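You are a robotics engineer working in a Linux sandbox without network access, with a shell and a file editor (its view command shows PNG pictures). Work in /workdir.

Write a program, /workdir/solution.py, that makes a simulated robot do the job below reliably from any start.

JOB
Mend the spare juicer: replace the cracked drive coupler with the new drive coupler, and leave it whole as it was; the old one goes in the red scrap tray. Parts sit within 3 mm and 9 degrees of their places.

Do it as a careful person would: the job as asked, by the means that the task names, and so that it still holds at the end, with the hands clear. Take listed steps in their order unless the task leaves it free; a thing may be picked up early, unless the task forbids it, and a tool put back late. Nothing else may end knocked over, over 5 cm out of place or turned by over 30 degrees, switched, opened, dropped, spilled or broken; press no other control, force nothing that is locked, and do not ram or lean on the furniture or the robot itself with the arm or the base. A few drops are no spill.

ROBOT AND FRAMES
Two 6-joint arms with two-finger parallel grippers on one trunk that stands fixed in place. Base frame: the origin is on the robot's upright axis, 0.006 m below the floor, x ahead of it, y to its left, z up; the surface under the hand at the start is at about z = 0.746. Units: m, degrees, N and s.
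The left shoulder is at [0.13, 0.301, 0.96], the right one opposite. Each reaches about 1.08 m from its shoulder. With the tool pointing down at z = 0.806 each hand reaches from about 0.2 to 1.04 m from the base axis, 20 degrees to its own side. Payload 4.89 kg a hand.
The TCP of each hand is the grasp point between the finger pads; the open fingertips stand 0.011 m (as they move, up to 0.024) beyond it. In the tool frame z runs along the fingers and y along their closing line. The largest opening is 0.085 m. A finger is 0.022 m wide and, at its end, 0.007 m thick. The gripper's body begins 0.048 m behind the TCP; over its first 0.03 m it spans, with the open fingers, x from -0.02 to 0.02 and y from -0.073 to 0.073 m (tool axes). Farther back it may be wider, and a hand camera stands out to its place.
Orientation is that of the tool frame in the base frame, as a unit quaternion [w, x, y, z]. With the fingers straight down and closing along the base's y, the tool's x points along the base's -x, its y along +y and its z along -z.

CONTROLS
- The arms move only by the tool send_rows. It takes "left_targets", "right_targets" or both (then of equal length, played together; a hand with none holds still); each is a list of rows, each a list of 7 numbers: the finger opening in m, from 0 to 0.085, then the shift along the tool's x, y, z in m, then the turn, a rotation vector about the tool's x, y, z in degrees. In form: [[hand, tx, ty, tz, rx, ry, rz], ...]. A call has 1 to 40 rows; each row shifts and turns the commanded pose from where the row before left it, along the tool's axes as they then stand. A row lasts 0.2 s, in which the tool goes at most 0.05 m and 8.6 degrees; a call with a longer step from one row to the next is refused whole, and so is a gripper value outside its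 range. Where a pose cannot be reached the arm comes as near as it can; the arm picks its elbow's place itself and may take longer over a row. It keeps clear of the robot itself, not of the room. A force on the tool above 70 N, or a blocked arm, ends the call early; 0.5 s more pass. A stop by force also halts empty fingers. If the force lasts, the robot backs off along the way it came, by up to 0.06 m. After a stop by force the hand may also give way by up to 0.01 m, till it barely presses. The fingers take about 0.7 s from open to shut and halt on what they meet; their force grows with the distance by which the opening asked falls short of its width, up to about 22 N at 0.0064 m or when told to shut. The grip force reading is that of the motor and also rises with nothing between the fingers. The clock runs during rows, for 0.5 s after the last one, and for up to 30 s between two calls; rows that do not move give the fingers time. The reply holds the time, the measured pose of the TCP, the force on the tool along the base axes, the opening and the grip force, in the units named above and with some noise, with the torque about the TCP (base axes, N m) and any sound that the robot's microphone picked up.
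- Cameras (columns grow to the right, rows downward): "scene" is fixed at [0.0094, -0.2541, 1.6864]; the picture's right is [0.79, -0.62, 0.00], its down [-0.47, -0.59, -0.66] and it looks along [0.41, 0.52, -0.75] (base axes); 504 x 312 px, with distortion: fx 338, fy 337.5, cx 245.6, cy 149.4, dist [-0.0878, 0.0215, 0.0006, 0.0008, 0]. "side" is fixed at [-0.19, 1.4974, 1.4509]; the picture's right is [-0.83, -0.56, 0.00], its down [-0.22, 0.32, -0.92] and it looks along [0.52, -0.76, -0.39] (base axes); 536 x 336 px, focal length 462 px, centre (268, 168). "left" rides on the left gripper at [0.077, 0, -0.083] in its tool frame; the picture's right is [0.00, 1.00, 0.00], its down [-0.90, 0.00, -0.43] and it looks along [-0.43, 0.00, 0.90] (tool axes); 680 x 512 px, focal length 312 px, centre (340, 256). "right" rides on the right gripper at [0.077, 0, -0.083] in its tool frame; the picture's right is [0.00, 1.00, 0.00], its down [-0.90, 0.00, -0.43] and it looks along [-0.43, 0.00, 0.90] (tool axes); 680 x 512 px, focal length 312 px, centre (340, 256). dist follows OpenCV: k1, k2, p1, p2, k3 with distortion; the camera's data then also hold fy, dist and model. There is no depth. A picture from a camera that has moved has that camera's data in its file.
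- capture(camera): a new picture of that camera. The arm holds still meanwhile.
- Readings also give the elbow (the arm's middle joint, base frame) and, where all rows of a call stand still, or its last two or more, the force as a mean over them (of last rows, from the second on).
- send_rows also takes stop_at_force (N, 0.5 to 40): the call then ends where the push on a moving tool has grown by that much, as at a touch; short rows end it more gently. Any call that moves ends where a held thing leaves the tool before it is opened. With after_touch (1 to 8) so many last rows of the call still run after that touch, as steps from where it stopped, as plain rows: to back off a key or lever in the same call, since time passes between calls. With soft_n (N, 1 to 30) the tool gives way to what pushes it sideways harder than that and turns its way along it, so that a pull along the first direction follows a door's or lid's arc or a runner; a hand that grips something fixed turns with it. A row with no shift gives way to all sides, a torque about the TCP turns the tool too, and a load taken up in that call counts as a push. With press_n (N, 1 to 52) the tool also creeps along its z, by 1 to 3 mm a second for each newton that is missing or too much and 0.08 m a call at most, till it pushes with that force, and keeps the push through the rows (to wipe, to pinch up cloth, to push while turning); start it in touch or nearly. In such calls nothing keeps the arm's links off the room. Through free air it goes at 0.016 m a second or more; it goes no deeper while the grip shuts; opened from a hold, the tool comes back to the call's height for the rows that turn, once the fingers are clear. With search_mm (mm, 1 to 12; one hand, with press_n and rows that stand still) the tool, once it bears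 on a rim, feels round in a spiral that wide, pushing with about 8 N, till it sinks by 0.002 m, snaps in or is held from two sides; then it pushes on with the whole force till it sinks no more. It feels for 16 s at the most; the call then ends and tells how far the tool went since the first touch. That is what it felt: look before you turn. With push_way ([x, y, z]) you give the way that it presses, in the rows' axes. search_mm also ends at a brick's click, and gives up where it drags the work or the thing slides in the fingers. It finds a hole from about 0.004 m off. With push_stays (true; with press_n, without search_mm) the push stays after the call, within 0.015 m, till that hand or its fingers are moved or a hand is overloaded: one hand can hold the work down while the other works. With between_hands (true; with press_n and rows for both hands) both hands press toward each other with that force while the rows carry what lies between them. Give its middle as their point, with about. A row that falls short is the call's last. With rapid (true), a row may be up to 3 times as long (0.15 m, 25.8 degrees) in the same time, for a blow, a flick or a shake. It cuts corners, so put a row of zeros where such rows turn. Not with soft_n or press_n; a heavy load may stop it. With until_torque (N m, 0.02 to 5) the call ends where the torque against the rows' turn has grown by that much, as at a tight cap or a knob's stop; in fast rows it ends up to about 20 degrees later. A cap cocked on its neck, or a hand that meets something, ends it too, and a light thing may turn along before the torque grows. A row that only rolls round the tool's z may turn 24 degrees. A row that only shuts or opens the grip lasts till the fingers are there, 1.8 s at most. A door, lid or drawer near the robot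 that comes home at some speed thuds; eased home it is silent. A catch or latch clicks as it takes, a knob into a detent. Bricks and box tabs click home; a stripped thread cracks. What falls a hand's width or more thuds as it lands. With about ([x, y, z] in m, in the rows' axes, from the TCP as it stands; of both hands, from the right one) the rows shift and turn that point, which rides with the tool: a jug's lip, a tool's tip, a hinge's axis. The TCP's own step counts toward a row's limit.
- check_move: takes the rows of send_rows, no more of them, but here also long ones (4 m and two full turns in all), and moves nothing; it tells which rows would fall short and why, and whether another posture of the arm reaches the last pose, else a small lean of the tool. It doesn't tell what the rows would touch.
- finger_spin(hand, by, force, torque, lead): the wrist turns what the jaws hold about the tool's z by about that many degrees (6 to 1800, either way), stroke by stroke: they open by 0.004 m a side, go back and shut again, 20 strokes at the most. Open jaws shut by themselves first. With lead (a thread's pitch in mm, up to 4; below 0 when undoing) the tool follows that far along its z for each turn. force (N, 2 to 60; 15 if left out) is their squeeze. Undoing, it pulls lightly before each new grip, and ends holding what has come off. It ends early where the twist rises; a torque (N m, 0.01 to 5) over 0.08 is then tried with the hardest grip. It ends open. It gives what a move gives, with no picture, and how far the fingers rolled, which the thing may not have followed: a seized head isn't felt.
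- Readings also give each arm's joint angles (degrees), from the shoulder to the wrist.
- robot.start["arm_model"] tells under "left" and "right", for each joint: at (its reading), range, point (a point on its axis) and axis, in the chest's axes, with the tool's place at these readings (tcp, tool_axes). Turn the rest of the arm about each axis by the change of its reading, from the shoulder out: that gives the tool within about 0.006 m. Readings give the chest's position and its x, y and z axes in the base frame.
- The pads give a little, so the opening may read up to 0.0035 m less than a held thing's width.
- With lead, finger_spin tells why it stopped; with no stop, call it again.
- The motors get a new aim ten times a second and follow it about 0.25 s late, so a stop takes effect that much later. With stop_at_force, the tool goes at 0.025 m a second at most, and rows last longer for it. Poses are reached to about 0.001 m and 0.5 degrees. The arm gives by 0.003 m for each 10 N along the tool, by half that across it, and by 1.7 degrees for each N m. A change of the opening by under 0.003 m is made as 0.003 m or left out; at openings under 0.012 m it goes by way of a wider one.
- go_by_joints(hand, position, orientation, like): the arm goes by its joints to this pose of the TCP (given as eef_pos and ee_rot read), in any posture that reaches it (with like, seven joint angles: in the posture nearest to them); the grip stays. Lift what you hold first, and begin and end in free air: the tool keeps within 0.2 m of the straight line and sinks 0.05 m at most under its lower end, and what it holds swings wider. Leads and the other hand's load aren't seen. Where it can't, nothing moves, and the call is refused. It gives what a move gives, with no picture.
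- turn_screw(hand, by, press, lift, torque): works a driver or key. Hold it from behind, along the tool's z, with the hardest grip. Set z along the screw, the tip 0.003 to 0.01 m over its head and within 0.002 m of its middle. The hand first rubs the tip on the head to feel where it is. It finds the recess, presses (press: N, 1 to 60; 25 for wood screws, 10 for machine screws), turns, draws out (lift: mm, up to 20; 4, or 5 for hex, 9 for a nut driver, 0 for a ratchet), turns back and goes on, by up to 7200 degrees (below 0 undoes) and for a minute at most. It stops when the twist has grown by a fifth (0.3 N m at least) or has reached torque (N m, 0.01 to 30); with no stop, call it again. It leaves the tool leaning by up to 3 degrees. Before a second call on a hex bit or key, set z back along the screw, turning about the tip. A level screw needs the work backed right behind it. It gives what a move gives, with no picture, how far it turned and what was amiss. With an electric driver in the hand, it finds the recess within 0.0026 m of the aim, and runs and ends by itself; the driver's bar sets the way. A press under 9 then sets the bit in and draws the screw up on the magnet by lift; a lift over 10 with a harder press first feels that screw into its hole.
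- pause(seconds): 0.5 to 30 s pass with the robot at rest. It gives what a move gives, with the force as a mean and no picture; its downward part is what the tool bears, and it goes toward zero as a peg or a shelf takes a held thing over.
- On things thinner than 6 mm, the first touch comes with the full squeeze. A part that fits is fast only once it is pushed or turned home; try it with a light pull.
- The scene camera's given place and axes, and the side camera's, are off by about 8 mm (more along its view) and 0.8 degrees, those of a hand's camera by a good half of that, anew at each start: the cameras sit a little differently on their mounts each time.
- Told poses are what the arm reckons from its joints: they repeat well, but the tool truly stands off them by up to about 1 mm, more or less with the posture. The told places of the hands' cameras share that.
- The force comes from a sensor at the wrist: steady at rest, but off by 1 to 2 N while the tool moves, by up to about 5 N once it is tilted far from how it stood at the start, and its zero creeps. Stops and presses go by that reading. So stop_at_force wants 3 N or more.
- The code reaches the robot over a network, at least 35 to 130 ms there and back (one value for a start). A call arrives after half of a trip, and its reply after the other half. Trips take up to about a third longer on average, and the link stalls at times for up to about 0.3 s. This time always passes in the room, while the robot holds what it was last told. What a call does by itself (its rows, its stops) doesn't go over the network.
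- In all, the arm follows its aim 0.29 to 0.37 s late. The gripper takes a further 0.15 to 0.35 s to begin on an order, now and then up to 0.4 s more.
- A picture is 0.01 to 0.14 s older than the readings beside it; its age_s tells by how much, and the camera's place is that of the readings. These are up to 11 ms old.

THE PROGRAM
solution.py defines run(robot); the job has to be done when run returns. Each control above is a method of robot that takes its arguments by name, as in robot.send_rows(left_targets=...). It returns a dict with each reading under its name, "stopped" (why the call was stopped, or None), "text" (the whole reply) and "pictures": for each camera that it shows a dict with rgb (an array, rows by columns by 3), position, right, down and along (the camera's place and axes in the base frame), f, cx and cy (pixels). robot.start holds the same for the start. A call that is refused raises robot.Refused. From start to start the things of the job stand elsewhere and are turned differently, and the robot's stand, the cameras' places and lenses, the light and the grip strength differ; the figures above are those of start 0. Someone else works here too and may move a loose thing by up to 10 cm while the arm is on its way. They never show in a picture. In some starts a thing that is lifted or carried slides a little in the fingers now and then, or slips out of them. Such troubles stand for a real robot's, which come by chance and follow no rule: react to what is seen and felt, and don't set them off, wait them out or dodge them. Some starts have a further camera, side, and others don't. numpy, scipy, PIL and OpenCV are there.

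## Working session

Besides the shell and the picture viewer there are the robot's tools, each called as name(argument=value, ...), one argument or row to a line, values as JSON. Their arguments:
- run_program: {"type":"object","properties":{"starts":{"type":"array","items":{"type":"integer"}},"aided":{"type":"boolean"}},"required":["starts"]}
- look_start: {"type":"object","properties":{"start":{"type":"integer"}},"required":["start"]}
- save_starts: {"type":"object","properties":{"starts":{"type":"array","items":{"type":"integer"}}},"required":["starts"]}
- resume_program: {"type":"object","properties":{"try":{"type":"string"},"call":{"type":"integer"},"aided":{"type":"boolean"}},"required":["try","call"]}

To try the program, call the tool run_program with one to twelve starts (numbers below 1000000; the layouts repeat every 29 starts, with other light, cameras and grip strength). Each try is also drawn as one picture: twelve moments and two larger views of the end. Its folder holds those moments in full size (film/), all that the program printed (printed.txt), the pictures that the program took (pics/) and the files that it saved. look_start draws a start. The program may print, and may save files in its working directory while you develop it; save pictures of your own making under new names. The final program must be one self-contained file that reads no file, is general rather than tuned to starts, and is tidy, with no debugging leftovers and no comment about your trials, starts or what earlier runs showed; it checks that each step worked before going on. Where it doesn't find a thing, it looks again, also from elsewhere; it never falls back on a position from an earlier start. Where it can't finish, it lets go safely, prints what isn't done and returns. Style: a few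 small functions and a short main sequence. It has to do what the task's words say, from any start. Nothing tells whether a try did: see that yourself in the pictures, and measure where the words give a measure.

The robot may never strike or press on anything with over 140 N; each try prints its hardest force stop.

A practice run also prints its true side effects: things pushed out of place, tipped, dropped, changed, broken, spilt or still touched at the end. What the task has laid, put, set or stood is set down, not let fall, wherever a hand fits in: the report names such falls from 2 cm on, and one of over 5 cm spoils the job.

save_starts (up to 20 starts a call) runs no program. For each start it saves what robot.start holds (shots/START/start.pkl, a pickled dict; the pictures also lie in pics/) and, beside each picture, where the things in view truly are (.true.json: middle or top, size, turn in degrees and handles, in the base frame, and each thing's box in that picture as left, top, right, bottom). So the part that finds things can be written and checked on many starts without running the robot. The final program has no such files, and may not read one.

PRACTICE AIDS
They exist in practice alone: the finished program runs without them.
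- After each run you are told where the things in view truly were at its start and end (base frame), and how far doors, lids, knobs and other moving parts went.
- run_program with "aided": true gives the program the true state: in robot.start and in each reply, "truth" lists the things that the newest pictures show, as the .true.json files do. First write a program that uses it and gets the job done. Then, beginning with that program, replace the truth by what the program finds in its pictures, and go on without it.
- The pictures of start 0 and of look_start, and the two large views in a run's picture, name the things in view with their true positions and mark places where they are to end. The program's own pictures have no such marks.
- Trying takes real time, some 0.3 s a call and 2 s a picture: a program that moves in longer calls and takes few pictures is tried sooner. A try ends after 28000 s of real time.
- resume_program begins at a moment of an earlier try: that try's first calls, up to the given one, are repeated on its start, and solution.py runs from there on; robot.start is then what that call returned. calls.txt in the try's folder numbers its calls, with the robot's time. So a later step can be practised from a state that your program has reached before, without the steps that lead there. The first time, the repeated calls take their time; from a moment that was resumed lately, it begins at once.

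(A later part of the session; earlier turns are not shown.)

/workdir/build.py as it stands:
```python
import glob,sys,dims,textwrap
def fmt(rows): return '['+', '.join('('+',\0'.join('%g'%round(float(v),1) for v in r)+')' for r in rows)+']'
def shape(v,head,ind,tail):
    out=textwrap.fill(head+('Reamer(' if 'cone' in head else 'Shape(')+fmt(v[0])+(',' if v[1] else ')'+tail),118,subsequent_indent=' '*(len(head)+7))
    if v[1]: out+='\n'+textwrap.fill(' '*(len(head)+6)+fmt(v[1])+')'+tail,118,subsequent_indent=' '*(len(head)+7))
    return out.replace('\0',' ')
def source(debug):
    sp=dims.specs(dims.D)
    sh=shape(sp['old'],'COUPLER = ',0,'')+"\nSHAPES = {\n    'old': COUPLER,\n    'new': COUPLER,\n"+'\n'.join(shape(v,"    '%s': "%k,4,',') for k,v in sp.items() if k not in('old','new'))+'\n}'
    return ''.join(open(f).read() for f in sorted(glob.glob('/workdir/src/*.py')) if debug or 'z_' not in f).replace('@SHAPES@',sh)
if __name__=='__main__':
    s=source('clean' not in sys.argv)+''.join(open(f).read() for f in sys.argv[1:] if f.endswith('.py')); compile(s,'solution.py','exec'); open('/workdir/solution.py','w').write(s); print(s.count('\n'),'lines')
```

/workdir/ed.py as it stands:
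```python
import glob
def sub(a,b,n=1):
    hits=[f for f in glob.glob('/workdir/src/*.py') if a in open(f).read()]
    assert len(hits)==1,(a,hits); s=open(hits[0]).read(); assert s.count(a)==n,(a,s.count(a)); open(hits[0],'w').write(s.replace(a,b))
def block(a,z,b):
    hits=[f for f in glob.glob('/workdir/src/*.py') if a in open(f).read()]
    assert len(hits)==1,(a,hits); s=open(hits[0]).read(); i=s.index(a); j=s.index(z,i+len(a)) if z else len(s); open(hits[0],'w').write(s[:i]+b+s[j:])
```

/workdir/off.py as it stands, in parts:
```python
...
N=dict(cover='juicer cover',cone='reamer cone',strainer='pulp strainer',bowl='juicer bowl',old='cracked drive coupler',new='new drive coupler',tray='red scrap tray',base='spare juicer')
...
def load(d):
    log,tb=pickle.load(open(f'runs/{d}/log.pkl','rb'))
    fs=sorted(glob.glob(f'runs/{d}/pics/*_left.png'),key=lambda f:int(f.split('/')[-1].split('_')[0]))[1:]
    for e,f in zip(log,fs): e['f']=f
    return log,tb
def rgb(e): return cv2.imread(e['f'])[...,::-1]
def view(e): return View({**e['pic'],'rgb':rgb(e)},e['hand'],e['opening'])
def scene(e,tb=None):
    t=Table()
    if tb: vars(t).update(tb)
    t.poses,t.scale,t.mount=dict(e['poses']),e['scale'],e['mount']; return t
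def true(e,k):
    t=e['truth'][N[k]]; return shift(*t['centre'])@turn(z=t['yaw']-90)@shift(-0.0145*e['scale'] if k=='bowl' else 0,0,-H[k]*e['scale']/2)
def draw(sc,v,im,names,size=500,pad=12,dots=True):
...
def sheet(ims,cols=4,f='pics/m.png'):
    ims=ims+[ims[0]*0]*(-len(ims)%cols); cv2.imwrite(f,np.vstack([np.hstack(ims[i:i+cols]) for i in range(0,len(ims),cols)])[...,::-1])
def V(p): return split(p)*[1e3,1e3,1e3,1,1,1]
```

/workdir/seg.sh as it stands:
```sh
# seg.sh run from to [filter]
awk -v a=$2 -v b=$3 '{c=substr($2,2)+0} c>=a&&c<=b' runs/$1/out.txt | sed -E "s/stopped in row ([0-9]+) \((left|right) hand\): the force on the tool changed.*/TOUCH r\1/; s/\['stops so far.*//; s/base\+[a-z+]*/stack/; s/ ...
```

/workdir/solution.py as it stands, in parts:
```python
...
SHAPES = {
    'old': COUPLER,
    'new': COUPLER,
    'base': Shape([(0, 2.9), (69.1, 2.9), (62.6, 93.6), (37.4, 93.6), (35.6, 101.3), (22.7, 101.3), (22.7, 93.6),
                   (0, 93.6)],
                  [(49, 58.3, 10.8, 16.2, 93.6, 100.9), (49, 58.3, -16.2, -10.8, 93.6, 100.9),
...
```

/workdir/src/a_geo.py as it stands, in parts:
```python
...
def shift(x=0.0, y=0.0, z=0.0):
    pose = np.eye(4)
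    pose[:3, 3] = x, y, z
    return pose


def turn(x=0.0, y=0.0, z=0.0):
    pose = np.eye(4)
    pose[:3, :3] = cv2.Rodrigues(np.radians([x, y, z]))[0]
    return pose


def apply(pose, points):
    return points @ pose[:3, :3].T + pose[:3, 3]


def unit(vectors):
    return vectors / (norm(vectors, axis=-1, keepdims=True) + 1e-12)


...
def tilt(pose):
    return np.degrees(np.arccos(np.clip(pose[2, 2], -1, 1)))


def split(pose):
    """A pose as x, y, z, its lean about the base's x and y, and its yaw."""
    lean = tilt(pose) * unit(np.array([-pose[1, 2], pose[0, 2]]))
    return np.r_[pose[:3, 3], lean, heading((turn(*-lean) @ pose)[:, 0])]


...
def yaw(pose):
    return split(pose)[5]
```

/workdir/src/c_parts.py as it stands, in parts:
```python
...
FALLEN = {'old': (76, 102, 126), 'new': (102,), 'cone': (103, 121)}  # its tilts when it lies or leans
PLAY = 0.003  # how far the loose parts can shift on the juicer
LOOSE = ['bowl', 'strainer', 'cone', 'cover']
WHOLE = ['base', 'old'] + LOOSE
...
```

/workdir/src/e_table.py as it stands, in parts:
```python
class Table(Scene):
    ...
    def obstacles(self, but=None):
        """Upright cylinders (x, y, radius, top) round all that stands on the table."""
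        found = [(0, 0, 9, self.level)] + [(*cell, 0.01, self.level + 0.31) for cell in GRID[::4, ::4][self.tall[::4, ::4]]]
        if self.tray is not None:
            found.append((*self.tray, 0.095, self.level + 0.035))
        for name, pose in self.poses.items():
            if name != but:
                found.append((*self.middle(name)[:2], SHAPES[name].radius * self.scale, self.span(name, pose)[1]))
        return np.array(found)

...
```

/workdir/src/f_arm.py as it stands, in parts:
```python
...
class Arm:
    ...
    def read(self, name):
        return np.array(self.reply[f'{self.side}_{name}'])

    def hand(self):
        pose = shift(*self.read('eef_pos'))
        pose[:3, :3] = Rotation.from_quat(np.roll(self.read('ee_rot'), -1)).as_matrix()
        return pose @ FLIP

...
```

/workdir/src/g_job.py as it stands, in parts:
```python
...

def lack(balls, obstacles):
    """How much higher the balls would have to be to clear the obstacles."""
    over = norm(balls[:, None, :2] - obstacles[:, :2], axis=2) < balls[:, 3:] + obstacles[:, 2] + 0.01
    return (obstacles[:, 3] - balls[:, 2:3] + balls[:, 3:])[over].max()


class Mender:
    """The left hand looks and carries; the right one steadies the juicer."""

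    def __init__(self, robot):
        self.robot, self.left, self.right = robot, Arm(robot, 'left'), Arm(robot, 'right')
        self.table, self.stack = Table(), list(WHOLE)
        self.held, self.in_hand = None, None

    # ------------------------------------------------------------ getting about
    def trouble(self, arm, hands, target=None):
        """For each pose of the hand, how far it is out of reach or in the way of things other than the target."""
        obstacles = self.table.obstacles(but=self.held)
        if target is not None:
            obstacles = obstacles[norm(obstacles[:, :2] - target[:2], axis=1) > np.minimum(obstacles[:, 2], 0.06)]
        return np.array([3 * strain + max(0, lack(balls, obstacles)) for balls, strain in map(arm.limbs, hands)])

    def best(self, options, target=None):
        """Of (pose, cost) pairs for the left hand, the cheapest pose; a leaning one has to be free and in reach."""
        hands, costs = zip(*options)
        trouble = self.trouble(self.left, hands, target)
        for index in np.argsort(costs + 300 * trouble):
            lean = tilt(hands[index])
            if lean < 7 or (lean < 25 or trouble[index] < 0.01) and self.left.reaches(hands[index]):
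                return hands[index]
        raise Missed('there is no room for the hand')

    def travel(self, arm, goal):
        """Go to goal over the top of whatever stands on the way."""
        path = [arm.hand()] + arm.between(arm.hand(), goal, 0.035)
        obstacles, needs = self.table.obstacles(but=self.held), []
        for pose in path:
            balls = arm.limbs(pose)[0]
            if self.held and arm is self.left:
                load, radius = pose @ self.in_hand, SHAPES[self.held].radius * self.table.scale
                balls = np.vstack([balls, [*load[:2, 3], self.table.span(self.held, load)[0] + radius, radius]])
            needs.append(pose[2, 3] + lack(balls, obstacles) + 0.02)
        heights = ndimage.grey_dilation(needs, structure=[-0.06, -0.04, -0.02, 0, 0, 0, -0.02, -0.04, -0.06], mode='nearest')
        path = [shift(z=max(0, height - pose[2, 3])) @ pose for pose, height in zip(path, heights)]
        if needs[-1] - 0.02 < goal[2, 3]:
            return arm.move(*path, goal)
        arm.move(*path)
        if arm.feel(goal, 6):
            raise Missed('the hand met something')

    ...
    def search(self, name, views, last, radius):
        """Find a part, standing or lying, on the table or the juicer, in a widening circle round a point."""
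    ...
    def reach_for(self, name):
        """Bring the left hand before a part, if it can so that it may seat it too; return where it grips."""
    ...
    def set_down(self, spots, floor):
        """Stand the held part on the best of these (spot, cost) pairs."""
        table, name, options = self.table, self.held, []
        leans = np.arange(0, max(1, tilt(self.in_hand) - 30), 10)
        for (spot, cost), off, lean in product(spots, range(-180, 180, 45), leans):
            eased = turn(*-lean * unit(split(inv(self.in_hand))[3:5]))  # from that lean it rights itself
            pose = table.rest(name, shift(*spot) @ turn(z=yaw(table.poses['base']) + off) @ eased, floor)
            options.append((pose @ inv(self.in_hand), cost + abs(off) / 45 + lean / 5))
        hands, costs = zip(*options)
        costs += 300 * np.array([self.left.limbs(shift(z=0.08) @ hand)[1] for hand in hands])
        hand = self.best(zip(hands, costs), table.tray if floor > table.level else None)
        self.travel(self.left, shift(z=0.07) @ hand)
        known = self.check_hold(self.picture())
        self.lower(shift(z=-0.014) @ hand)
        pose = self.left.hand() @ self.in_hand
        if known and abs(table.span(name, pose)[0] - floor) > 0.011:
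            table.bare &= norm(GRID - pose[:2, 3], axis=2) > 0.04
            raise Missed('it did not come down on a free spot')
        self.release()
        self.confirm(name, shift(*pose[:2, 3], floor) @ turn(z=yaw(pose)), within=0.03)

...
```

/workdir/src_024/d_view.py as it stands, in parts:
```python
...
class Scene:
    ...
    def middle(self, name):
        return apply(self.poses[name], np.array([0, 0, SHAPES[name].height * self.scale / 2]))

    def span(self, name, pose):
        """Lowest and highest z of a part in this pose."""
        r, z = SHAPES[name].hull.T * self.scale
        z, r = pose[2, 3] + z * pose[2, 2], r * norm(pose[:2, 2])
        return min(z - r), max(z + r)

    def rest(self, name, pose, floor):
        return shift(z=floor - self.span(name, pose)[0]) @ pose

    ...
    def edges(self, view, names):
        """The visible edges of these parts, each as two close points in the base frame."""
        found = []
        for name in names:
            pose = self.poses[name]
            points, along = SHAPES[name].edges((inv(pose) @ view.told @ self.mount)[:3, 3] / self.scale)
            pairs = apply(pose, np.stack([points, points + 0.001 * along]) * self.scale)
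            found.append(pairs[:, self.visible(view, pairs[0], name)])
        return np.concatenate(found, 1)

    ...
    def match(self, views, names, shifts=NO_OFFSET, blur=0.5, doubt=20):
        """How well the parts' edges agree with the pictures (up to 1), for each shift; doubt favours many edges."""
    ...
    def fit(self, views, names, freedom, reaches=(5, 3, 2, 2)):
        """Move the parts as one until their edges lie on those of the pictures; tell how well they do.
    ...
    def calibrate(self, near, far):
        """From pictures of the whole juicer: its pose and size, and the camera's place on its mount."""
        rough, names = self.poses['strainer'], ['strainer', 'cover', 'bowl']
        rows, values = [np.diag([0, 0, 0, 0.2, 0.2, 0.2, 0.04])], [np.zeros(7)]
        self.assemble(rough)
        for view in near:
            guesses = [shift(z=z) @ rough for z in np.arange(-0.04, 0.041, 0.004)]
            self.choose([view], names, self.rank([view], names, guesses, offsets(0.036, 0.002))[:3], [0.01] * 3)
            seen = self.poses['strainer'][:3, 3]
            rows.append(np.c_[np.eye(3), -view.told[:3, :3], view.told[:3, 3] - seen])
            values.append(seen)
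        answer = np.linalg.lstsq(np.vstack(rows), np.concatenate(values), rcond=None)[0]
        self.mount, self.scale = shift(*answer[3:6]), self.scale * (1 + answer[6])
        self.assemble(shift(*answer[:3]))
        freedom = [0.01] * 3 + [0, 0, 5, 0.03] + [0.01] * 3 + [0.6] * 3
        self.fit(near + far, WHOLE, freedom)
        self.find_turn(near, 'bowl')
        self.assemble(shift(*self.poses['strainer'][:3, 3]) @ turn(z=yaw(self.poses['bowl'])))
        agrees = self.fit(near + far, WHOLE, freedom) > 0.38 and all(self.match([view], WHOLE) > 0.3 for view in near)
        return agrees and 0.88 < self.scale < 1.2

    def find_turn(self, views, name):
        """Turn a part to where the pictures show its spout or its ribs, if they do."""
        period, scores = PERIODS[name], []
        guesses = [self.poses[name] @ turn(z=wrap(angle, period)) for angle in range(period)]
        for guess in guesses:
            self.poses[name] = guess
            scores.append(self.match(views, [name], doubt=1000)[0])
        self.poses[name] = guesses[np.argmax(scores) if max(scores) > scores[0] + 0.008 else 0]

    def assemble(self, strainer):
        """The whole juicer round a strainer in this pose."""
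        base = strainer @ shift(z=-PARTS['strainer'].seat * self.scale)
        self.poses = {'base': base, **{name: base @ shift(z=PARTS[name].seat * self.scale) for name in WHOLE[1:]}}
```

```bash
cd /workdir && cat > e17.py <<'EOF'
from ed import *
block("                far = norm((pose @ grasp)[:2, 3]", "    def reach_for", """                hand, askew = pose @ grasp, abs(side) / 200 + abs(lean) / 10 + 2 * (abs(lean) > 90)
                yield hand, askew + tilt(hand) ** 2 / 600 + norm(hand[:2, 3] - self.left.shoulder[:2])

""")
EOF
python3 e17.py; python3 build.py
```

```text
1144 lines
```

run_program(
  starts=[20,21,22,23,24,25,26,27,28],
  aided=true,
)

```text
start 20: the program ran to its end; ended at 392 s after 161 calls; force stops 0; side effects: none; picture: runs/029_start20/film.png
truly, at the start (base frame, m): spare juicer middle [0.828, 0.209, 0.795], turned -61.0 degrees; new drive coupler middle [0.598, 0.268, 0.767], turned 160.0 degrees; juicer bowl middle [0.814, 0.201, 0.865], turned -61.0 degrees; pulp strainer middle [0.828, 0.209, 0.896], turned -61.0 degrees; reamer cone middle [0.828, 0.209, 0.913], turned -61.0 degrees; juicer cover middle [0.828, 0.209, 0.937], turned -61.0 degrees; scrap tray top [0.823, -0.209, 0.736], turned -59.0 degrees; spare juicer leaflet middle [0.812, 0.609, 0.869], turned -65.0 degrees
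truly, at the end (base frame, m): spare juicer middle [0.828, 0.209, 0.795], turned -61.0 degrees; new drive coupler middle [0.598, 0.268, 0.767], turned 160.0 degrees; juicer bowl middle [0.906, -0.015, 0.762], turned -16.0 degrees; pulp strainer middle [0.55, 0.421, 0.751], turned -61.0 degrees; reamer cone middle [0.701, 0.36, 0.762], turned -61.0 degrees; juicer cover middle [0.7, 0.031, 0.771], turned -61.0 degrees; cracked drive coupler middle [0.671, 0.18, 0.767], turned -63.0 degrees; scrap tray top [0.823, -0.209, 0.736], turned -59.0 degrees
cover: it slipped in the fingers; trying again
cracked coupler: the left arm fell short; trying again
cracked coupler: the left arm fell short; trying again
cracked coupler: the left arm fell short; trying again
cracked coupler: the left arm fell short; trying again
cracked coupler: the left arm fell short; trying again
Stopped: the cracked coupler could not be put in its place. cracked coupler not scrapped; new coupler not fitted; bowl not fitted; strainer not fitted; cone not fitted; cover not fitted

start 21: the program ran to its end; ended at 474 s after 188 calls; force stops 0; side effects: none; picture: runs/029_start21/film.png
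truly, at the start (base frame, m): spare juicer middle [0.615, 0.228, 0.796], turned -80.0 degrees; new drive coupler middle [0.453, 0.16, 0.77], turned 73.0 degrees; juicer bowl middle [0.6, 0.225, 0.863], turned -80.0 degrees; pulp strainer middle [0.615, 0.228, 0.892], turned -80.0 degrees; reamer cone middle [0.615, 0.228, 0.909], turned -80.0 degrees; juicer cover middle [0.615, 0.228, 0.932], turned -80.0 degrees; scrap tray top [0.379, -0.234, 0.741], turned -99.0 degrees; red scrap tray middle [0.379, -0.234, 0.752], turned -99.0 degrees
truly, at the end (base frame, m): spare juicer middle [0.615, 0.228, 0.796], turned -80.0 degrees; new drive coupler middle [0.615, 0.227, 0.868], turned 101.0 degrees; juicer bowl middle [0.6, 0.225, 0.863], turned -79.0 degrees; pulp strainer middle [0.617, 0.228, 0.892], turned -78.0 degrees; reamer cone middle [0.615, 0.227, 0.909], turned -79.0 degrees; juicer cover middle [0.616, 0.228, 0.932], turned -79.0 degrees; cracked drive coupler middle [0.379, -0.238, 0.774], turned -79.0 degrees; scrap tray top [0.379, -0.235, 0.741], turned -99.0 degrees; spare juicer leaflet middle [0.909, 0.398, 0.873], turned -91.0 degrees
The juicer is mended.

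start 22: the program ran to its end; ended at 522 s after 201 calls; force stops 0; side effects: none; picture: runs/029_start22/film.png
truly, at the start (base frame, m): spare juicer middle [0.709, 0.129, 0.794], turned -124.0 degrees; new drive coupler middle [0.654, 0.304, 0.767], turned -29.0 degrees; juicer bowl middle [0.696, 0.138, 0.862], turned -124.0 degrees; pulp strainer middle [0.709, 0.129, 0.892], turned -124.0 degrees; reamer cone middle [0.709, 0.129, 0.909], turned -124.0 degrees; juicer cover middle [0.709, 0.129, 0.932], turned -124.0 degrees; scrap tray top [0.453, -0.138, 0.737], turned -103.0 degrees; red scrap tray middle [0.453, -0.138, 0.748], turned -103.0 degrees
truly, at the end (base frame, m): spare juicer middle [0.709, 0.129, 0.794], turned -124.0 degrees; new drive coupler middle [0.709, 0.129, 0.867], turned -34.0 degrees; juicer bowl middle [0.696, 0.137, 0.862], turned -125.0 degrees; pulp strainer middle [0.71, 0.129, 0.892], turned -123.0 degrees; reamer cone middle [0.709, 0.129, 0.909], turned -124.0 degrees; juicer cover middle [0.71, 0.129, 0.932], turned -120.0 degrees; cracked drive coupler middle [0.452, -0.14, 0.771], turned -124.0 degrees; scrap tray top [0.453, -0.138, 0.737], turned -103.0 degrees
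The juicer is mended.

start 23: the program ran to its end; ended at 490 s after 187 calls; force stops 0; side effects: none; picture: runs/029_start23/film.png
truly, at the start (base frame, m): spare juicer middle [0.58, 0.219, 0.804], turned -49.0 degrees; new drive coupler middle [0.503, 0.394, 0.777], turned 41.0 degrees; juicer bowl middle [0.568, 0.209, 0.872], turned -49.0 degrees; pulp strainer middle [0.58, 0.219, 0.903], turned -49.0 degrees; reamer cone middle [0.58, 0.219, 0.92], turned -49.0 degrees; juicer cover middle [0.58, 0.219, 0.943], turned -49.0 degrees; scrap tray top [0.374, -0.124, 0.746], turned -96.0 degrees; red scrap tray middle [0.374, -0.124, 0.757], turned -96.0 degrees; juice glass middle [0.77, -0.274, 0.79], turned -96.0 degrees; spare juicer leaflet middle [0.826, 0.538, 0.868], turned -105.0 degrees; juice glass middle [0.855, -0.238, 0.79], turned -96.0 degrees
truly, at the end (base frame, m): spare juicer middle [0.581, 0.219, 0.804], turned -49.0 degrees; new drive coupler middle [0.582, 0.219, 0.877], turned 40.0 degrees; juicer bowl middle [0.57, 0.208, 0.872], turned -50.0 degrees; pulp strainer middle [0.581, 0.22, 0.903], turned -50.0 degrees; reamer cone middle [0.581, 0.219, 0.92], turned -50.0 degrees; juicer cover middle [0.582, 0.22, 0.943], turned -50.0 degrees; cracked drive coupler middle [0.374, -0.127, 0.781], turned -50.0 degrees; scrap tray top [0.374, -0.124, 0.747], turned -96.0 degrees
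The juicer is mended.

start 24: the program ran to its end; ended at 619 s after 211 calls; force stops 0; side effects: none; picture: runs/029_start24/film.png
truly, at the start (base frame, m): spare juicer middle [0.517, 0.112, 0.795], turned -87.0 degrees; new drive coupler middle [0.44, 0.398, 0.768], turned 12.0 degrees; juicer bowl middle [0.501, 0.111, 0.863], turned -87.0 degrees; pulp strainer middle [0.517, 0.112, 0.893], turned -87.0 degrees; reamer cone middle [0.517, 0.112, 0.91], turned -87.0 degrees; juicer cover middle [0.517, 0.112, 0.933], turned -87.0 degrees; scrap tray top [0.378, -0.221, 0.738], turned -97.0 degrees; red scrap tray middle [0.378, -0.221, 0.748], turned -97.0 degrees; spare juicer leaflet middle [0.782, 0.391, 0.866], turned -90.0 degrees
truly, at the end (base frame, m): spare juicer middle [0.51, 0.185, 0.795], turned -91.0 degrees; new drive coupler middle [0.509, 0.185, 0.868], turned 0.0 degrees; juicer bowl middle [0.494, 0.187, 0.863], turned -90.0 degrees; pulp strainer middle [0.51, 0.188, 0.893], turned -90.0 degrees; reamer cone middle [0.519, 0.3, 0.763], turned -86.0 degrees; juicer cover middle [0.579, -0.12, 0.772], turned -87.0 degrees; cracked drive coupler middle [0.377, -0.224, 0.772], turned -87.0 degrees; scrap tray top [0.378, -0.221, 0.738], turned -97.0 degrees; spare juicer leaflet middle [0.782, 0.391, 0.866], turned -90.0 degrees
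cone: the hand met something; trying again
cone: the hand met something; trying again
cone: the hand met something; trying again
cone: the hand met something; trying again
cone: the hand met something; trying again
Stopped: the cone could not be put in its place. cone not fitted; cover not fitted

start 25: the program ran to its end; ended at 498 s after 195 calls; force stops 0; side effects: none; picture: runs/029_start25/film.png
truly, at the start (base frame, m): spare juicer middle [0.537, 0.245, 0.791], turned -113.0 degrees; new drive coupler middle [0.366, 0.442, 0.765], turned -32.0 degrees; juicer bowl middle [0.523, 0.251, 0.858], turned -113.0 degrees; pulp strainer middle [0.537, 0.245, 0.887], turned -113.0 degrees; reamer cone middle [0.537, 0.245, 0.904], turned -113.0 degrees; juicer cover middle [0.537, 0.245, 0.927], turned -113.0 degrees; scrap tray top [0.344, -0.103, 0.735], turned -89.0 degrees; spare juicer leaflet middle [0.768, 0.498, 0.872], turned -84.0 degrees; red scrap tray middle [0.344, -0.103, 0.745], turned -89.0 degrees
truly, at the end (base frame, m): spare juicer middle [0.537, 0.245, 0.791], turned -113.0 degrees; new drive coupler middle [0.537, 0.246, 0.863], turned -22.0 degrees; juicer bowl middle [0.523, 0.251, 0.858], turned -112.0 degrees; pulp strainer middle [0.537, 0.246, 0.887], turned -113.0 degrees; reamer cone middle [0.537, 0.246, 0.904], turned -112.0 degrees; juicer cover middle [0.537, 0.246, 0.927], turned -112.0 degrees; cracked drive coupler middle [0.342, -0.103, 0.768], turned -112.0 degrees; scrap tray top [0.344, -0.103, 0.735], turned -89.0 degrees; spare juicer leaflet middle [0.768, 0.498, 0.872], turned -84.0 degrees
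The juicer is mended.

start 26: the program ran to its end; ended at 534 s after 208 calls; force stops 0; side effects: none; picture: runs/029_start26/film.png
truly, at the start (base frame, m): spare juicer middle [0.844, 0.189, 0.806], turned -135.0 degrees; new drive coupler middle [0.691, 0.076, 0.779], turned -43.0 degrees; juicer bowl middle [0.833, 0.2, 0.873], turned -135.0 degrees; pulp strainer middle [0.844, 0.189, 0.902], turned -135.0 degrees; reamer cone middle [0.844, 0.189, 0.919], turned -135.0 degrees; juicer cover middle [0.844, 0.189, 0.942], turned -135.0 degrees; scrap tray top [0.502, -0.19, 0.75], turned -126.0 degrees; red scrap tray middle [0.502, -0.19, 0.761], turned -126.0 degrees
truly, at the end (base frame, m): spare juicer middle [0.844, 0.189, 0.806], turned -135.0 degrees; new drive coupler middle [0.845, 0.189, 0.878], turned -46.0 degrees; juicer bowl middle [0.834, 0.2, 0.873], turned -136.0 degrees; pulp strainer middle [0.844, 0.189, 0.902], turned -136.0 degrees; reamer cone middle [0.844, 0.19, 0.919], turned -136.0 degrees; juicer cover middle [0.845, 0.189, 0.942], turned -136.0 degrees; cracked drive coupler middle [0.503, -0.19, 0.783], turned -136.0 degrees; scrap tray top [0.502, -0.19, 0.75], turned -126.0 degrees; spare juicer leaflet middle [1.139, 0.077, 0.886], turned -110.0 degrees
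The juicer is mended.

start 27: the program ran to its end; ended at 510 s after 196 calls; force stops 0; side effects: none; picture: runs/029_start27/film.png
truly, at the start (base frame, m): spare juicer middle [0.688, 0.168, 0.803], turned -34.0 degrees; new drive coupler middle [0.48, 0.325, 0.777], turned 177.0 degrees; juicer bowl middle [0.679, 0.156, 0.868], turned -34.0 degrees; pulp strainer middle [0.688, 0.168, 0.897], turned -34.0 degrees; reamer cone middle [0.688, 0.168, 0.913], turned -34.0 degrees; juicer cover middle [0.688, 0.168, 0.935], turned -34.0 degrees; scrap tray top [0.629, -0.169, 0.749], turned -76.0 degrees; red scrap tray middle [0.629, -0.169, 0.761], turned -76.0 degrees
truly, at the end (base frame, m): spare juicer middle [0.688, 0.168, 0.803], turned -34.0 degrees; new drive coupler middle [0.688, 0.168, 0.873], turned 145.0 degrees; juicer bowl middle [0.679, 0.156, 0.868], turned -33.0 degrees; pulp strainer middle [0.687, 0.169, 0.897], turned -35.0 degrees; reamer cone middle [0.688, 0.168, 0.913], turned -36.0 degrees; juicer cover middle [0.687, 0.168, 0.935], turned -35.0 degrees; cracked drive coupler middle [0.629, -0.172, 0.781], turned -35.0 degrees; scrap tray top [0.629, -0.169, 0.749], turned -76.0 degrees
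The juicer is mended.

start 28: the program ran to its end; ended at 461 s after 188 calls; force stops 0; side effects: none; picture: runs/029_start28/film.png
truly, at the start (base frame, m): spare juicer middle [0.759, 0.17, 0.811], turned -149.0 degrees; new drive coupler middle [0.811, 0.325, 0.784], turned -30.0 degrees; juicer bowl middle [0.751, 0.183, 0.879], turned -149.0 degrees; pulp strainer middle [0.759, 0.17, 0.909], turned -149.0 degrees; reamer cone middle [0.759, 0.17, 0.925], turned -149.0 degrees; juicer cover middle [0.759, 0.17, 0.948], turned -149.0 degrees; scrap tray top [0.49, -0.138, 0.753], turned -125.0 degrees; red scrap tray middle [0.49, -0.138, 0.764], turned -125.0 degrees
truly, at the end (base frame, m): spare juicer middle [0.759, 0.17, 0.811], turned -149.0 degrees; new drive coupler middle [0.76, 0.169, 0.884], turned -60.0 degrees; juicer bowl middle [0.752, 0.183, 0.879], turned -150.0 degrees; pulp strainer middle [0.759, 0.169, 0.909], turned -151.0 degrees; reamer cone middle [0.76, 0.17, 0.925], turned -150.0 degrees; juicer cover middle [0.76, 0.169, 0.948], turned -152.0 degrees; cracked drive coupler middle [0.492, -0.14, 0.787], turned -150.0 degrees; scrap tray top [0.492, -0.138, 0.753], turned -125.0 degrees; spare juicer leaflet middle [1.108, 0.151, 0.88], turned -112.0 degrees
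The juicer is mended.
```

```bash
cd /workdir && python3 rep.py 029 | cut -c1-260; c=$(grep "> scrap" runs/029_start20/out.txt | head -1 | awk '{print substr($2,2)}'); ./seg.sh 029_start20 $c $((c+8)) | cut -c1-110; echo;  c=$(grep "> locate ('cone" runs/029_start24/out.txt | sed -n 2p | awk '{print substr($2,2)}'); ./seg.sh 029_start24 $c $((c+9)) | cut -c1-110
python3 - <<'EOF'
import glob,json,numpy as np
t={}
for f in glob.glob('/workdir/shots/*/pics/*.true.json'):
    d=json.load(open(f)); d=d if isinstance(d,list) else d.get('things',d)
    for o in d:
        if o['name'] in('red scrap tray','spare juicer','new drive coupler'): t.setdefault(o['name'],{})[int(f.split('/')[3])]=o['centre'][:2]
for k,v in t.items():
    r=sorted((round(float(np.hypot(p[0]-.06,p[1]-.42)),2),s%29) for s,p in v.items()); r=sorted(set(r)); print(k,r[:4],r[-8:])
EOF
```

```text
20 <rec cov c29> <sea cov c33> T244 <rec old c115> T231 <rec old c123> T232 <rec old c131> T232 <rec old c139> T235 <rec old c147> <rec old c150> # 
21 |new 24. -1.0 |bow 5.9 |str 5.8 |con 6.1 |cov 6.5 # 
22 <sea new c107> |new 22.4 -1.2 |bow 13.4 13.6 6. |str 6. |con 6. |cov 4.1 # 
23 |new 20.8 -4.5 |bow 2.6 |str 3.3 |con 2.5 |cov 5.2 # 
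24 |new 14.7 -2.8 |bow 5.7 |str 5.3 T144 <rec Non c160> <sea con c163> T143 <rec Non c171> <sea con c174> T143 <rec Non c182> <sea con c185> T143 <rec Non c193> <sea con c196> T143 <rec Non c204> # 
25 |new 21.4 -1.5 <sea bow c127> |bow 5.7 |str 5.8 |con 5.5 |cov 5.9 # 
26 |new 23.5 -7.2 <sea bow c129> |bow 5.7 |str 5.6 |con 6.1 |cov 5.9 # 
27 |new 15.5 -7.6 |bow 13.1 6. |str 5.2 |con 6.3 |cov 5.7 # 
28 |new 23.8 -6.8 |bow 6. |str 5.6 |con 5.9 |cov 5.9 # 
c111 fit p30 old 0.53 [828.7 208.4 927.2 0. -0.3 -152.4] ERR old [-0.5 -0.6 -1. ] yaw -0.4 tilt 0.3/0
c111 hold [1.1 0.2 -61.9 -0.1 -0.3 -179.9]
c111 > scrap old
c113 l 23 [769.1 -162.5 982.8 -10.3 -12.2 140.6] F [0.3 0. -1.1] o 16.4 32.9 
c114 tray True [824.3 -210.4] [0.823, -0.209, 0.747]
c114 TROUBLE 244
c115 l 22 [788. -179.8 940.6 -6.4 -7.9 99.1] F [0.6 -0.4 -0.7] o 16.4 32.7 
c115 > recover old
c116 l 8 [788. -179.8 940.3 -6.4 -7.9 99.1] F [-0.2 -0.5 -0.3] o 16.4 32.7 
c117 l 7 [786.7 -178.2 951.9 -6.5 -8.2 99.1] F [0.9 -0.4 -0.2] o 16.4 33.3 
c118 r 5 [360.1 -620. 1199.8 -0.3 -0. 146.4] F [0. 0.1 0.1] o 57.7 0.1 
c119 fit p32 old 0.63 [795.5 -186. 890.8 -5.9 -8.1 -80.7] ERR old [-0.4 -1.5 -2. ] yaw -0.7 tilt 10.0/11
c119 hold [-0.8 0.1 -62.2 -0. -0.6 -179.9]
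c119 > scrap old

c156 fit p44 strainer 0.73 [509.7 185.6 876.1 -0. 0. 179.8] ERR strainer [0.7 -0.4 0.9] yaw -0.2 tilt 0.0/0
c156 rec True ERR strainer [0.7 -0.4 0.9] yaw -0.2 tilt 0.0/0
c156 > locate ('cone',)
c157 l 8 [520.4 299.6 938. -0.2 0.1 -176.1] F [0.2 -0.1 0.6] o 85.1 0.0 
c158 fit p45 cone 0.64 [519.2 299.8 736.5 -0. 0. -176.4] ERR cone [0.2 -0.2 2.6] yaw -0.4 tilt 0.0/0
c158 rec True ERR cone [0.2 -0.2 2.6] yaw -0.4 tilt 0.0/0
c158 > pick ('cone',)
c158 > grip ('cone',)
c158 TROUBLE 144
c159 l 16 [518.2 299.9 926.3 0.2 -0.3 93.8] F [0.1 -0.6 -0.3] o 75.2 0.2 
c160 l 31 [518.9 299.8 827.4 -0.3 0.2 93.3] F [0.5 0.1 1. ] o 75.2 0.1 TOUCH r28
c160 felt left [-0.3 0. 15. ]
c160 > recover None
c161 l 8 [518.8 299.7 827.5 -0.1 0.1 93.2] F [0.6 -0.5 0.4] o 75.2 0.1 
c162 l 7 [518.8 299.7 887.7 -0.1 0.1 93.2] F [0.5 -0.8 0.4] o 75.2 0.0 
c163 r 5 [360. -619.1 1199.5 -0. 0. 146.5] F [-0.1 0. 0.4] o 56.7 0.0 
c163 > locate ('cone',)
c163 > search ('cone',)
c164 l 14 [518.8 300.2 994.3 -0.2 -0.1 165.6] F [-0.1 -0.4 0.1] o 85.1 0.0 
spare juicer [(0.41, 8), (0.42, 0), (0.46, 13), (0.51, 25)] [(0.8, 9), (0.8, 20), (0.81, 11), (0.82, 3), (0.82, 7), (0.82, 26), (0.84, 10), (0.84, 17)]
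new drive coupler [(0.26, 0), (0.31, 25), (0.32, 6), (0.36, 15)] [(0.72, 26), (0.74, 3), (0.76, 28), (0.85, 18), (0.87, 17), (0.88, 11), (0.91, 7), (1.0, 16)]
red scrap tray [(0.58, 0), (0.6, 8), (0.6, 25), (0.61, 13)] [(0.77, 11), (0.78, 1), (0.81, 12), (0.82, 27), (0.88, 4), (0.91, 3), (0.94, 9), (0.97, 10)]
```

```bash
cd /workdir && cat > t35.py <<'EOF'
import sys,re,glob,pickle
for d in sorted(sum([glob.glob(f'runs/{a}_*') for a in sys.argv[1:]],[])):
    log,tb=pickle.load(open(d+'/log.pkl','rb')); t=[e for e in log if 'spare juicer' in e['truth']][0]['truth']
    L=open(d+'/out.txt').read().split('\n'); mode=None; o={'park':[], 'seat':[]}; dz={'park':[], 'seat':[]}; z=0
    for l in L:
        m=re.search(r'> (\w+) \(?\'?(\w+)',l)
        if m: mode=m[1]
        if mode in o and m: o[mode].append(0); dz[mode].append(0)
        m=re.search(r'fit p\d+ (\w+) \S+ .*ERR \w+ \[(.*)\] yaw',l)
        if m: z=float(m[2].split()[2])
        if mode in o and 'felt left' in l: o[mode][-1]=float(l.replace(']',' ').split()[-1]); dz[mode][-1]=z
    lv=t['spare juicer']['foot_top_z'][0]; sc=(t['juicer cover']['centre'][2]-lv)/0.187
    print('%-13s'%d[5:].replace('start',''),'lev %+.1f sc %+.3f'%(1e3*(tb['level']-lv),tb['scale']-sc),'park',o['park'][:4],'seat',o['seat'][-4:],'held dz',dz['seat'][-4:])
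EOF
python3 t35.py 023 029
```

```text
023_1020      lev +0.7 sc +0.005 park [13.6, 13.7, 13.4, 14.0] seat [5.1, 5.1, 5.7, 6.3] held dz [-0.3, 0.7, 0.9, 0.9]
023_1034      lev +0.4 sc +0.004 park [13.5, 13.9, 13.4, 13.1] seat [5.0, 4.8, 5.1, 5.2] held dz [-0.6, -0.7, 0.0, 0.0]
023_1043      lev -0.1 sc +0.011 park [14.5, 13.9, 13.7, 13.6] seat [5.2, 5.0, 5.5, 5.4] held dz [0.1, 0.0, 0.0, 0.2]
023_1046      lev +1.0 sc +0.003 park [13.8, 13.3, 13.1, 12.9] seat [5.3, 5.3, 5.4, 6.1] held dz [0.5, 0.5, 0.4, 0.9]
023_1051      lev +0.1 sc +0.009 park [12.5, 12.8, 12.9, 13.5] seat [4.9, 0.4, 0.2, 4.4] held dz [-0.7, -9.0, -9.5, -4.2]
023_1052      lev -0.1 sc +0.007 park [14.8, 13.7, 13.6, 13.4] seat [5.6, 5.7, 5.9, 6.0] held dz [-0.2, -0.3, 0.6, -0.5]
023_1061      lev +0.4 sc +0.005 park [13.5, 13.8, 13.1, 13.6] seat [5.0, 4.6, 5.4, 5.3] held dz [-0.7, -0.5, -0.1, -1.2]
023_1065      lev +1.4 sc +0.001 park [13.7, 14.4, 13.3, 11.2] seat [4.9, 5.0, 5.5, 6.0] held dz [0.5, 0.9, 0.7, 0.7]
023_18        lev +1.0 sc +0.009 park [14.5, 15.0, 12.9, 13.0] seat [4.9, 4.6, 5.1, 5.8] held dz [0.5, 0.5, 0.8, 0.7]
029_20        lev +0.8 sc -0.001 park [61.0, 13.3, 14.2, 13.3] seat [] held dz []
029_21        lev +0.1 sc -0.000 park [13.5, 14.1, 13.8, 14.1] seat [5.9, 5.8, 6.1, 6.5] held dz [0.1, -0.2, -0.2, -0.1]
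029_22        lev +1.3 sc +0.003 park [13.9, 14.3, 13.7, 13.8] seat [6.0, 6.0, 6.0, 4.1] held dz [1.3, 1.2, 0.7, 1.1]
029_23        lev +6.2 sc -0.025 park [9.3, 7.2, 7.6, 7.7] seat [2.6, 3.3, 2.5, 5.2] held dz [-0.4, -0.8, -1.4, -0.2]
029_24        lev +0.4 sc +0.006 park [14.6, 14.7, 14.2, 14.0] seat [14.7, 5.7, 5.3] held dz [-1.7, 0.9, 0.7]
029_25        lev +1.2 sc -0.000 park [14.0, 13.6, 13.7, 14.0] seat [5.7, 5.8, 5.5, 5.9] held dz [0.4, 0.9, 0.0, 0.7]
029_26        lev +0.3 sc +0.005 park [13.6, 13.9, 13.3, 13.7] seat [5.7, 5.6, 6.1, 5.9] held dz [0.2, 0.5, 0.7, 0.7]
029_27        lev -0.2 sc +0.009 park [13.8, 14.4, 13.9, 13.8] seat [6.0, 5.2, 6.3, 5.7] held dz [0.4, -0.6, 0.5, -0.4]
029_28        lev +0.8 sc +0.010 park [13.1, 14.2, 14.4, 14.4] seat [6.0, 5.6, 5.9, 5.9] held dz [2.1, 0.9, 1.0, 0.7]
```

```bash
cd /workdir && cat t15.py; grep calib runs/029_start23/out.txt runs/024_start23/out.txt; cat > t36.py <<'EOF'
from off import *
import sys
log,tb=load(sys.argv[1]); T=scene(log[7],tb)
sheet([draw(T,view(log[i]),rgb(log[i]),WHOLE,380) for i in (4,5,6,0,1)],5)
EOF
python3 t36.py 029_start23
```

```text
from off import *
import sys
from multiprocessing import Pool
def job(d):
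    log,tb=load(d); vs=[view(e) for e in log[:7]]; sc=scene(log[4]); t=time.process_time(); out=[]
    f=Scene.fit
    def g(s,*a):
        r=f(s,*a); out.append('%.2f/%.0f'%(r,1e3*s.poses['strainer'][2,3])); return r
    sc.fit=g.__get__(sc)
    ok=sc.calibrate(vs[4:],vs[:4]); e=log[6]; s=e['truth'][N['base']]['size'][2]/.1142; e['scale']=s
    return '%s %s %s s %.3f/%.3f %s %s %.0fs'%(d[4:],ok,' '.join(out if 'v' in sys.argv else out[-1:]),sc.scale,s,V(sc.poses['base'])-V(true(e,'base')),np.array([sc.match([v],WHOLE)[0] for v in vs]),time.process_time()-t)
if __name__=='__main__':
  for r in Pool(2).map(job,[f[5:] for a in sys.argv[1:] for f in glob.glob(f'runs/{a}*')]): print(r)
runs/029_start23/out.txt: 40 c17 calib 1.045 [45.8] [  5.4  -3.  -10.7  -0.3  -0.2  -0.2]
runs/024_start23/out.txt: 38 c15 calib 1.046 [46.1] [  5.2  -3.5 -11.   -0.4  -0.1  -0.1]
```

View /workdir/pics/m.png

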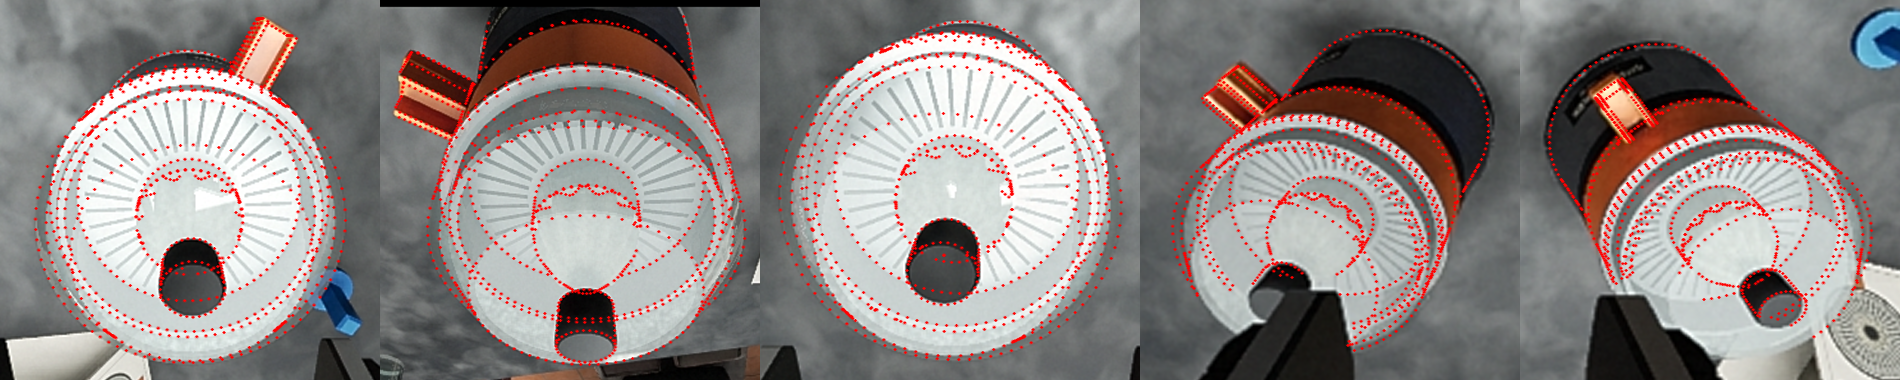

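```bash
cd /workdir && python3 t15.py 029_start23 v; cat > t37.py <<'EOF'
from off import *
import sys
log,tb=load(sys.argv[1]); vs=[view(e) for e in log[:7]]; T=scene(log[7],tb); T.poses.pop('new',None); e=log[6]; s=e['truth'][N['base']]['size'][2]/.1142; e['scale']=s
print({k:(v['size'],v.get('foot_top_z')) for k,v in e['truth'].items() if 'juicer' in k or 'strain' in k or 'cone' in k})
fr=[0.01] * 3 + [0, 0, 5, 0.03] + [0.01] * 3 + [0.6] * 3
for i in range(8):
    r=T.fit(vs,WHOLE,fr); print('%.3f s %.3f'%(r,T.scale),V(T.poses['base'])-V(true(e,'base')),V(T.mount))
print('from truth')
T.scale=s; T.assemble(true(e,'strainer'))
for i in range(2): r=T.fit(vs,WHOLE,[0,0,0,0,0,0,0]+[0.01]*3+[.6]*3,reaches=(8,5,3,2)); print('%.3f'%r,V(T.mount))
for i in range(4):
    r=T.fit(vs,WHOLE,fr); print('%.3f s %.3f'%(r,T.scale),V(T.poses['base'])-V(true(e,'base')),V(T.mount))
EOF
python3 t37.py 029_start23
```

```text
start23 True 0.57/880 0.57/880 0.57/880 0.55/884 0.55/884 0.55/884 0.54/880 0.54/880 0.55/880 0.39/889 0.46/887 s 1.045/1.077 [ 0.16  0.12  6.73  0.    0.   -0.15] [0.38 0.4  0.23 0.36 0.57 0.53 0.55] 28s
{'spare juicer': ([0.151, 0.151, 0.123], [0.743, 0.865]), 'juicer bowl': ([0.143, 0.174, 0.058], [0.843, 0.902]), 'pulp strainer': ([0.146, 0.146, 0.036], [0.884, 0.921]), 'reamer cone': ([0.054, 0.054, 0.058], [0.89, 0.949]), 'juicer cover': ([0.144, 0.144, 0.076], [0.905, 0.981]), 'spare juicer leaflet': ([0.396, 0.182, 0.25], [0.743, 0.993])}
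0.581 s 1.074 [ 0.01  0.32  0.55  0.    0.   -0.36] [  5.78  -2.05 -15.47   0.03  -0.27  -0.12]
0.581 s 1.074 [ 0.01  0.33  0.55  0.    0.   -0.37] [  5.78  -2.04 -15.49   0.04  -0.27  -0.12]
0.581 s 1.074 [ 0.01  0.33  0.55  0.    0.   -0.36] [  5.78  -2.04 -15.49   0.03  -0.27  -0.12]
0.581 s 1.074 [ 0.01  0.33  0.54  0.    0.   -0.36] [  5.78  -2.05 -15.48   0.03  -0.27  -0.12]
0.581 s 1.074 [ 0.01  0.33  0.55  0.    0.   -0.36] [  5.77  -2.05 -15.49   0.03  -0.27  -0.12]
0.581 s 1.074 [ 0.01  0.33  0.53  0.    0.   -0.36] [  5.78  -2.05 -15.49   0.04  -0.27  -0.12]
0.581 s 1.074 [ 0.01  0.33  0.54  0.    0.   -0.36] [  5.78  -2.05 -15.49   0.04  -0.27  -0.12]
0.581 s 1.075 [ 0.01  0.33  0.55  0.    0.   -0.37] [  5.78  -2.04 -15.49   0.04  -0.27  -0.12]
from truth
0.575 [  5.76  -1.67 -15.73   0.06  -0.3   -0.17]
0.575 [  5.77  -1.67 -15.74   0.06  -0.3   -0.17]
0.581 s 1.074 [ 0.01  0.33  0.57  0.    0.   -0.36] [  5.78  -2.02 -15.5    0.04  -0.27  -0.12]
0.581 s 1.075 [ 0.01  0.33  0.54  0.    0.   -0.36] [  5.78  -2.05 -15.49   0.03  -0.27  -0.12]
0.581 s 1.074 [ 0.01  0.33  0.55  0.    0.   -0.36] [  5.78  -2.05 -15.49   0.03  -0.27  -0.12]
0.581 s 1.075 [ 0.01  0.33  0.54  0.    0.   -0.36] [  5.78  -2.05 -15.49   0.03  -0.27  -0.12]
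```

```bash
cd /workdir && cat > e18.py <<'EOF'
from ed import *
block("        agrees = self.fit(near + far, WHOLE, freedom) > 0.38", "    def find_turn", """        for _ in range(6):
            scale, score = self.scale, self.fit(near + far, WHOLE, freedom)
            if abs(self.scale - scale) < 0.002:
                break
        return score > 0.38 and all(self.match([view], WHOLE) > 0.3 for view in near) and 0.88 < self.scale < 1.2

""")
block("        leans = np.arange(0, max(1, tilt(self.in_hand)", "        hands, costs = zip(*options)\n        costs += 300", """        askew = tilt(self.in_hand)
        leans = np.arange(0, max(31, askew - 40), 10) if name in FALLEN else (0,)  # it rights itself when let go
        for (spot, cost), off, lean in product(spots, range(-180, 180, 45), leans):
            turned = turn(z=yaw(table.poses['base']) + off)
            x, y = lean * unit(-(turned @ inv(self.in_hand))[:2, 2] if askew > 40 else self.left.shoulder[:2] - spot)
            pose = table.rest(name, shift(*spot) @ turn(-y, x) @ turned, floor)
            options.append((pose @ inv(self.in_hand), cost + abs(off) / 45 + lean / 5))
""")
block("def lack(balls, obstacles):", "class Mender", '''def overlaps(balls, obstacles):
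    """For each ball that is over an obstacle, how far it would have to go aside, or up, to clear it."""
    aside = balls[:, 3:] + obstacles[:, 2] + 0.01 - norm(balls[:, None, :2] - obstacles[:, :2], axis=2)
    return aside[aside > 0], (obstacles[:, 3] - balls[:, 2:3] + balls[:, 3:])[aside > 0]


''')
sub("""        return np.array([3 * strain + max(0, lack(balls, obstacles)) for balls, strain in map(arm.limbs, hands)])
""", """        found = []
        for balls, strain in map(arm.limbs, hands):
            aside, up = overlaps(balls, obstacles)
            found.append(3 * strain + np.minimum(3 * aside, up).max(initial=0))
        return np.array(found)
""")
sub("lack(balls, obstacles) + 0.02", "overlaps(balls, obstacles)[1].max() + 0.02")
sub("""                found.append((*self.middle(name)[:2], SHAPES[name].radius * self.scale, self.span(name, pose)[1]))
""", """                radius = 0.035 if tilt(pose) > 45 else SHAPES[name].profile[:, 0].max()
                found.append((*self.middle(name)[:2], radius * self.scale, self.span(name, pose)[1]))
                if name == 'bowl':
                    x, y, z = apply(pose, SPOUT * self.scale)
                    found.append((x, y, 0.018, z))
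""")
sub("PLAY = 0.003", "SPOUT = np.array([0.08, 0, 0.026])  # the top of the bowl's spout\nPLAY = 0.003")
EOF
python3 e18.py; (python3 t15.py 029_ 023_ > t15.out 2>&1 &) ; cat > t38.py <<'EOF'
from off import *
import sys
start=pickle.load(open('shots/24/start.pkl','rb'))
class R:
    start=start
    def check_move(s,**k): return {'text':'ok'}
def mk(run,i):
    log,tb=load(run); m=Mender(R()); e=log[i]; m.table=scene(e,tb); m.held=e['held']; m.in_hand=e['in_hand']; m.stack=e['stack']; m.travel=lambda a,g: print('goal',V(g),'trouble',m.trouble(a,[g]))
    return m
m=mk('029_start24',46); m.left.grip=0.075; h=m.reach_for('cone'); print(V(h), m.trouble(m.left,[h],m.table.middle('cone')))
for dy in (0.285,0.29,0.31,0.32,0.33):
    m.table.poses['cone'][1,3]=dy; m.travel=lambda a,g:0; h=m.reach_for('cone'); print(dy,V(h), m.trouble(m.left,[h],m.table.middle('cone')))
m=mk('029_start20',32); m.left.grip=0
def stop(): raise StopIteration
m.picture=stop
try: m.set_down([(m.table.tray,0)],m.table.level+.004)
except StopIteration: pass
EOF
python3 t38.py
```

```text
goal [518.6  309.94 811.47  -9.98  -0.63  93.61] trouble [0.]
[519.15 301.28 762.23  -9.98  -0.63  93.61] [0.]
0.285 [519.06 287.97 761.84 -19.96  -1.26  93.61] [0.]
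0.29 [519.06 292.97 761.84 -19.96  -1.26  93.61] [0.]
0.31 [519.15 311.51 762.23  -9.98  -0.63  93.61] [0.]
0.32 [519.25 320.   762.37  -0.     0.    93.61] [0.]
0.33 [519.25 330.   762.37  -0.     0.    93.61] [0.]
goal [ 807.69 -197.42  872.64  -12.75  -15.16   27.51] trouble [0.]
```

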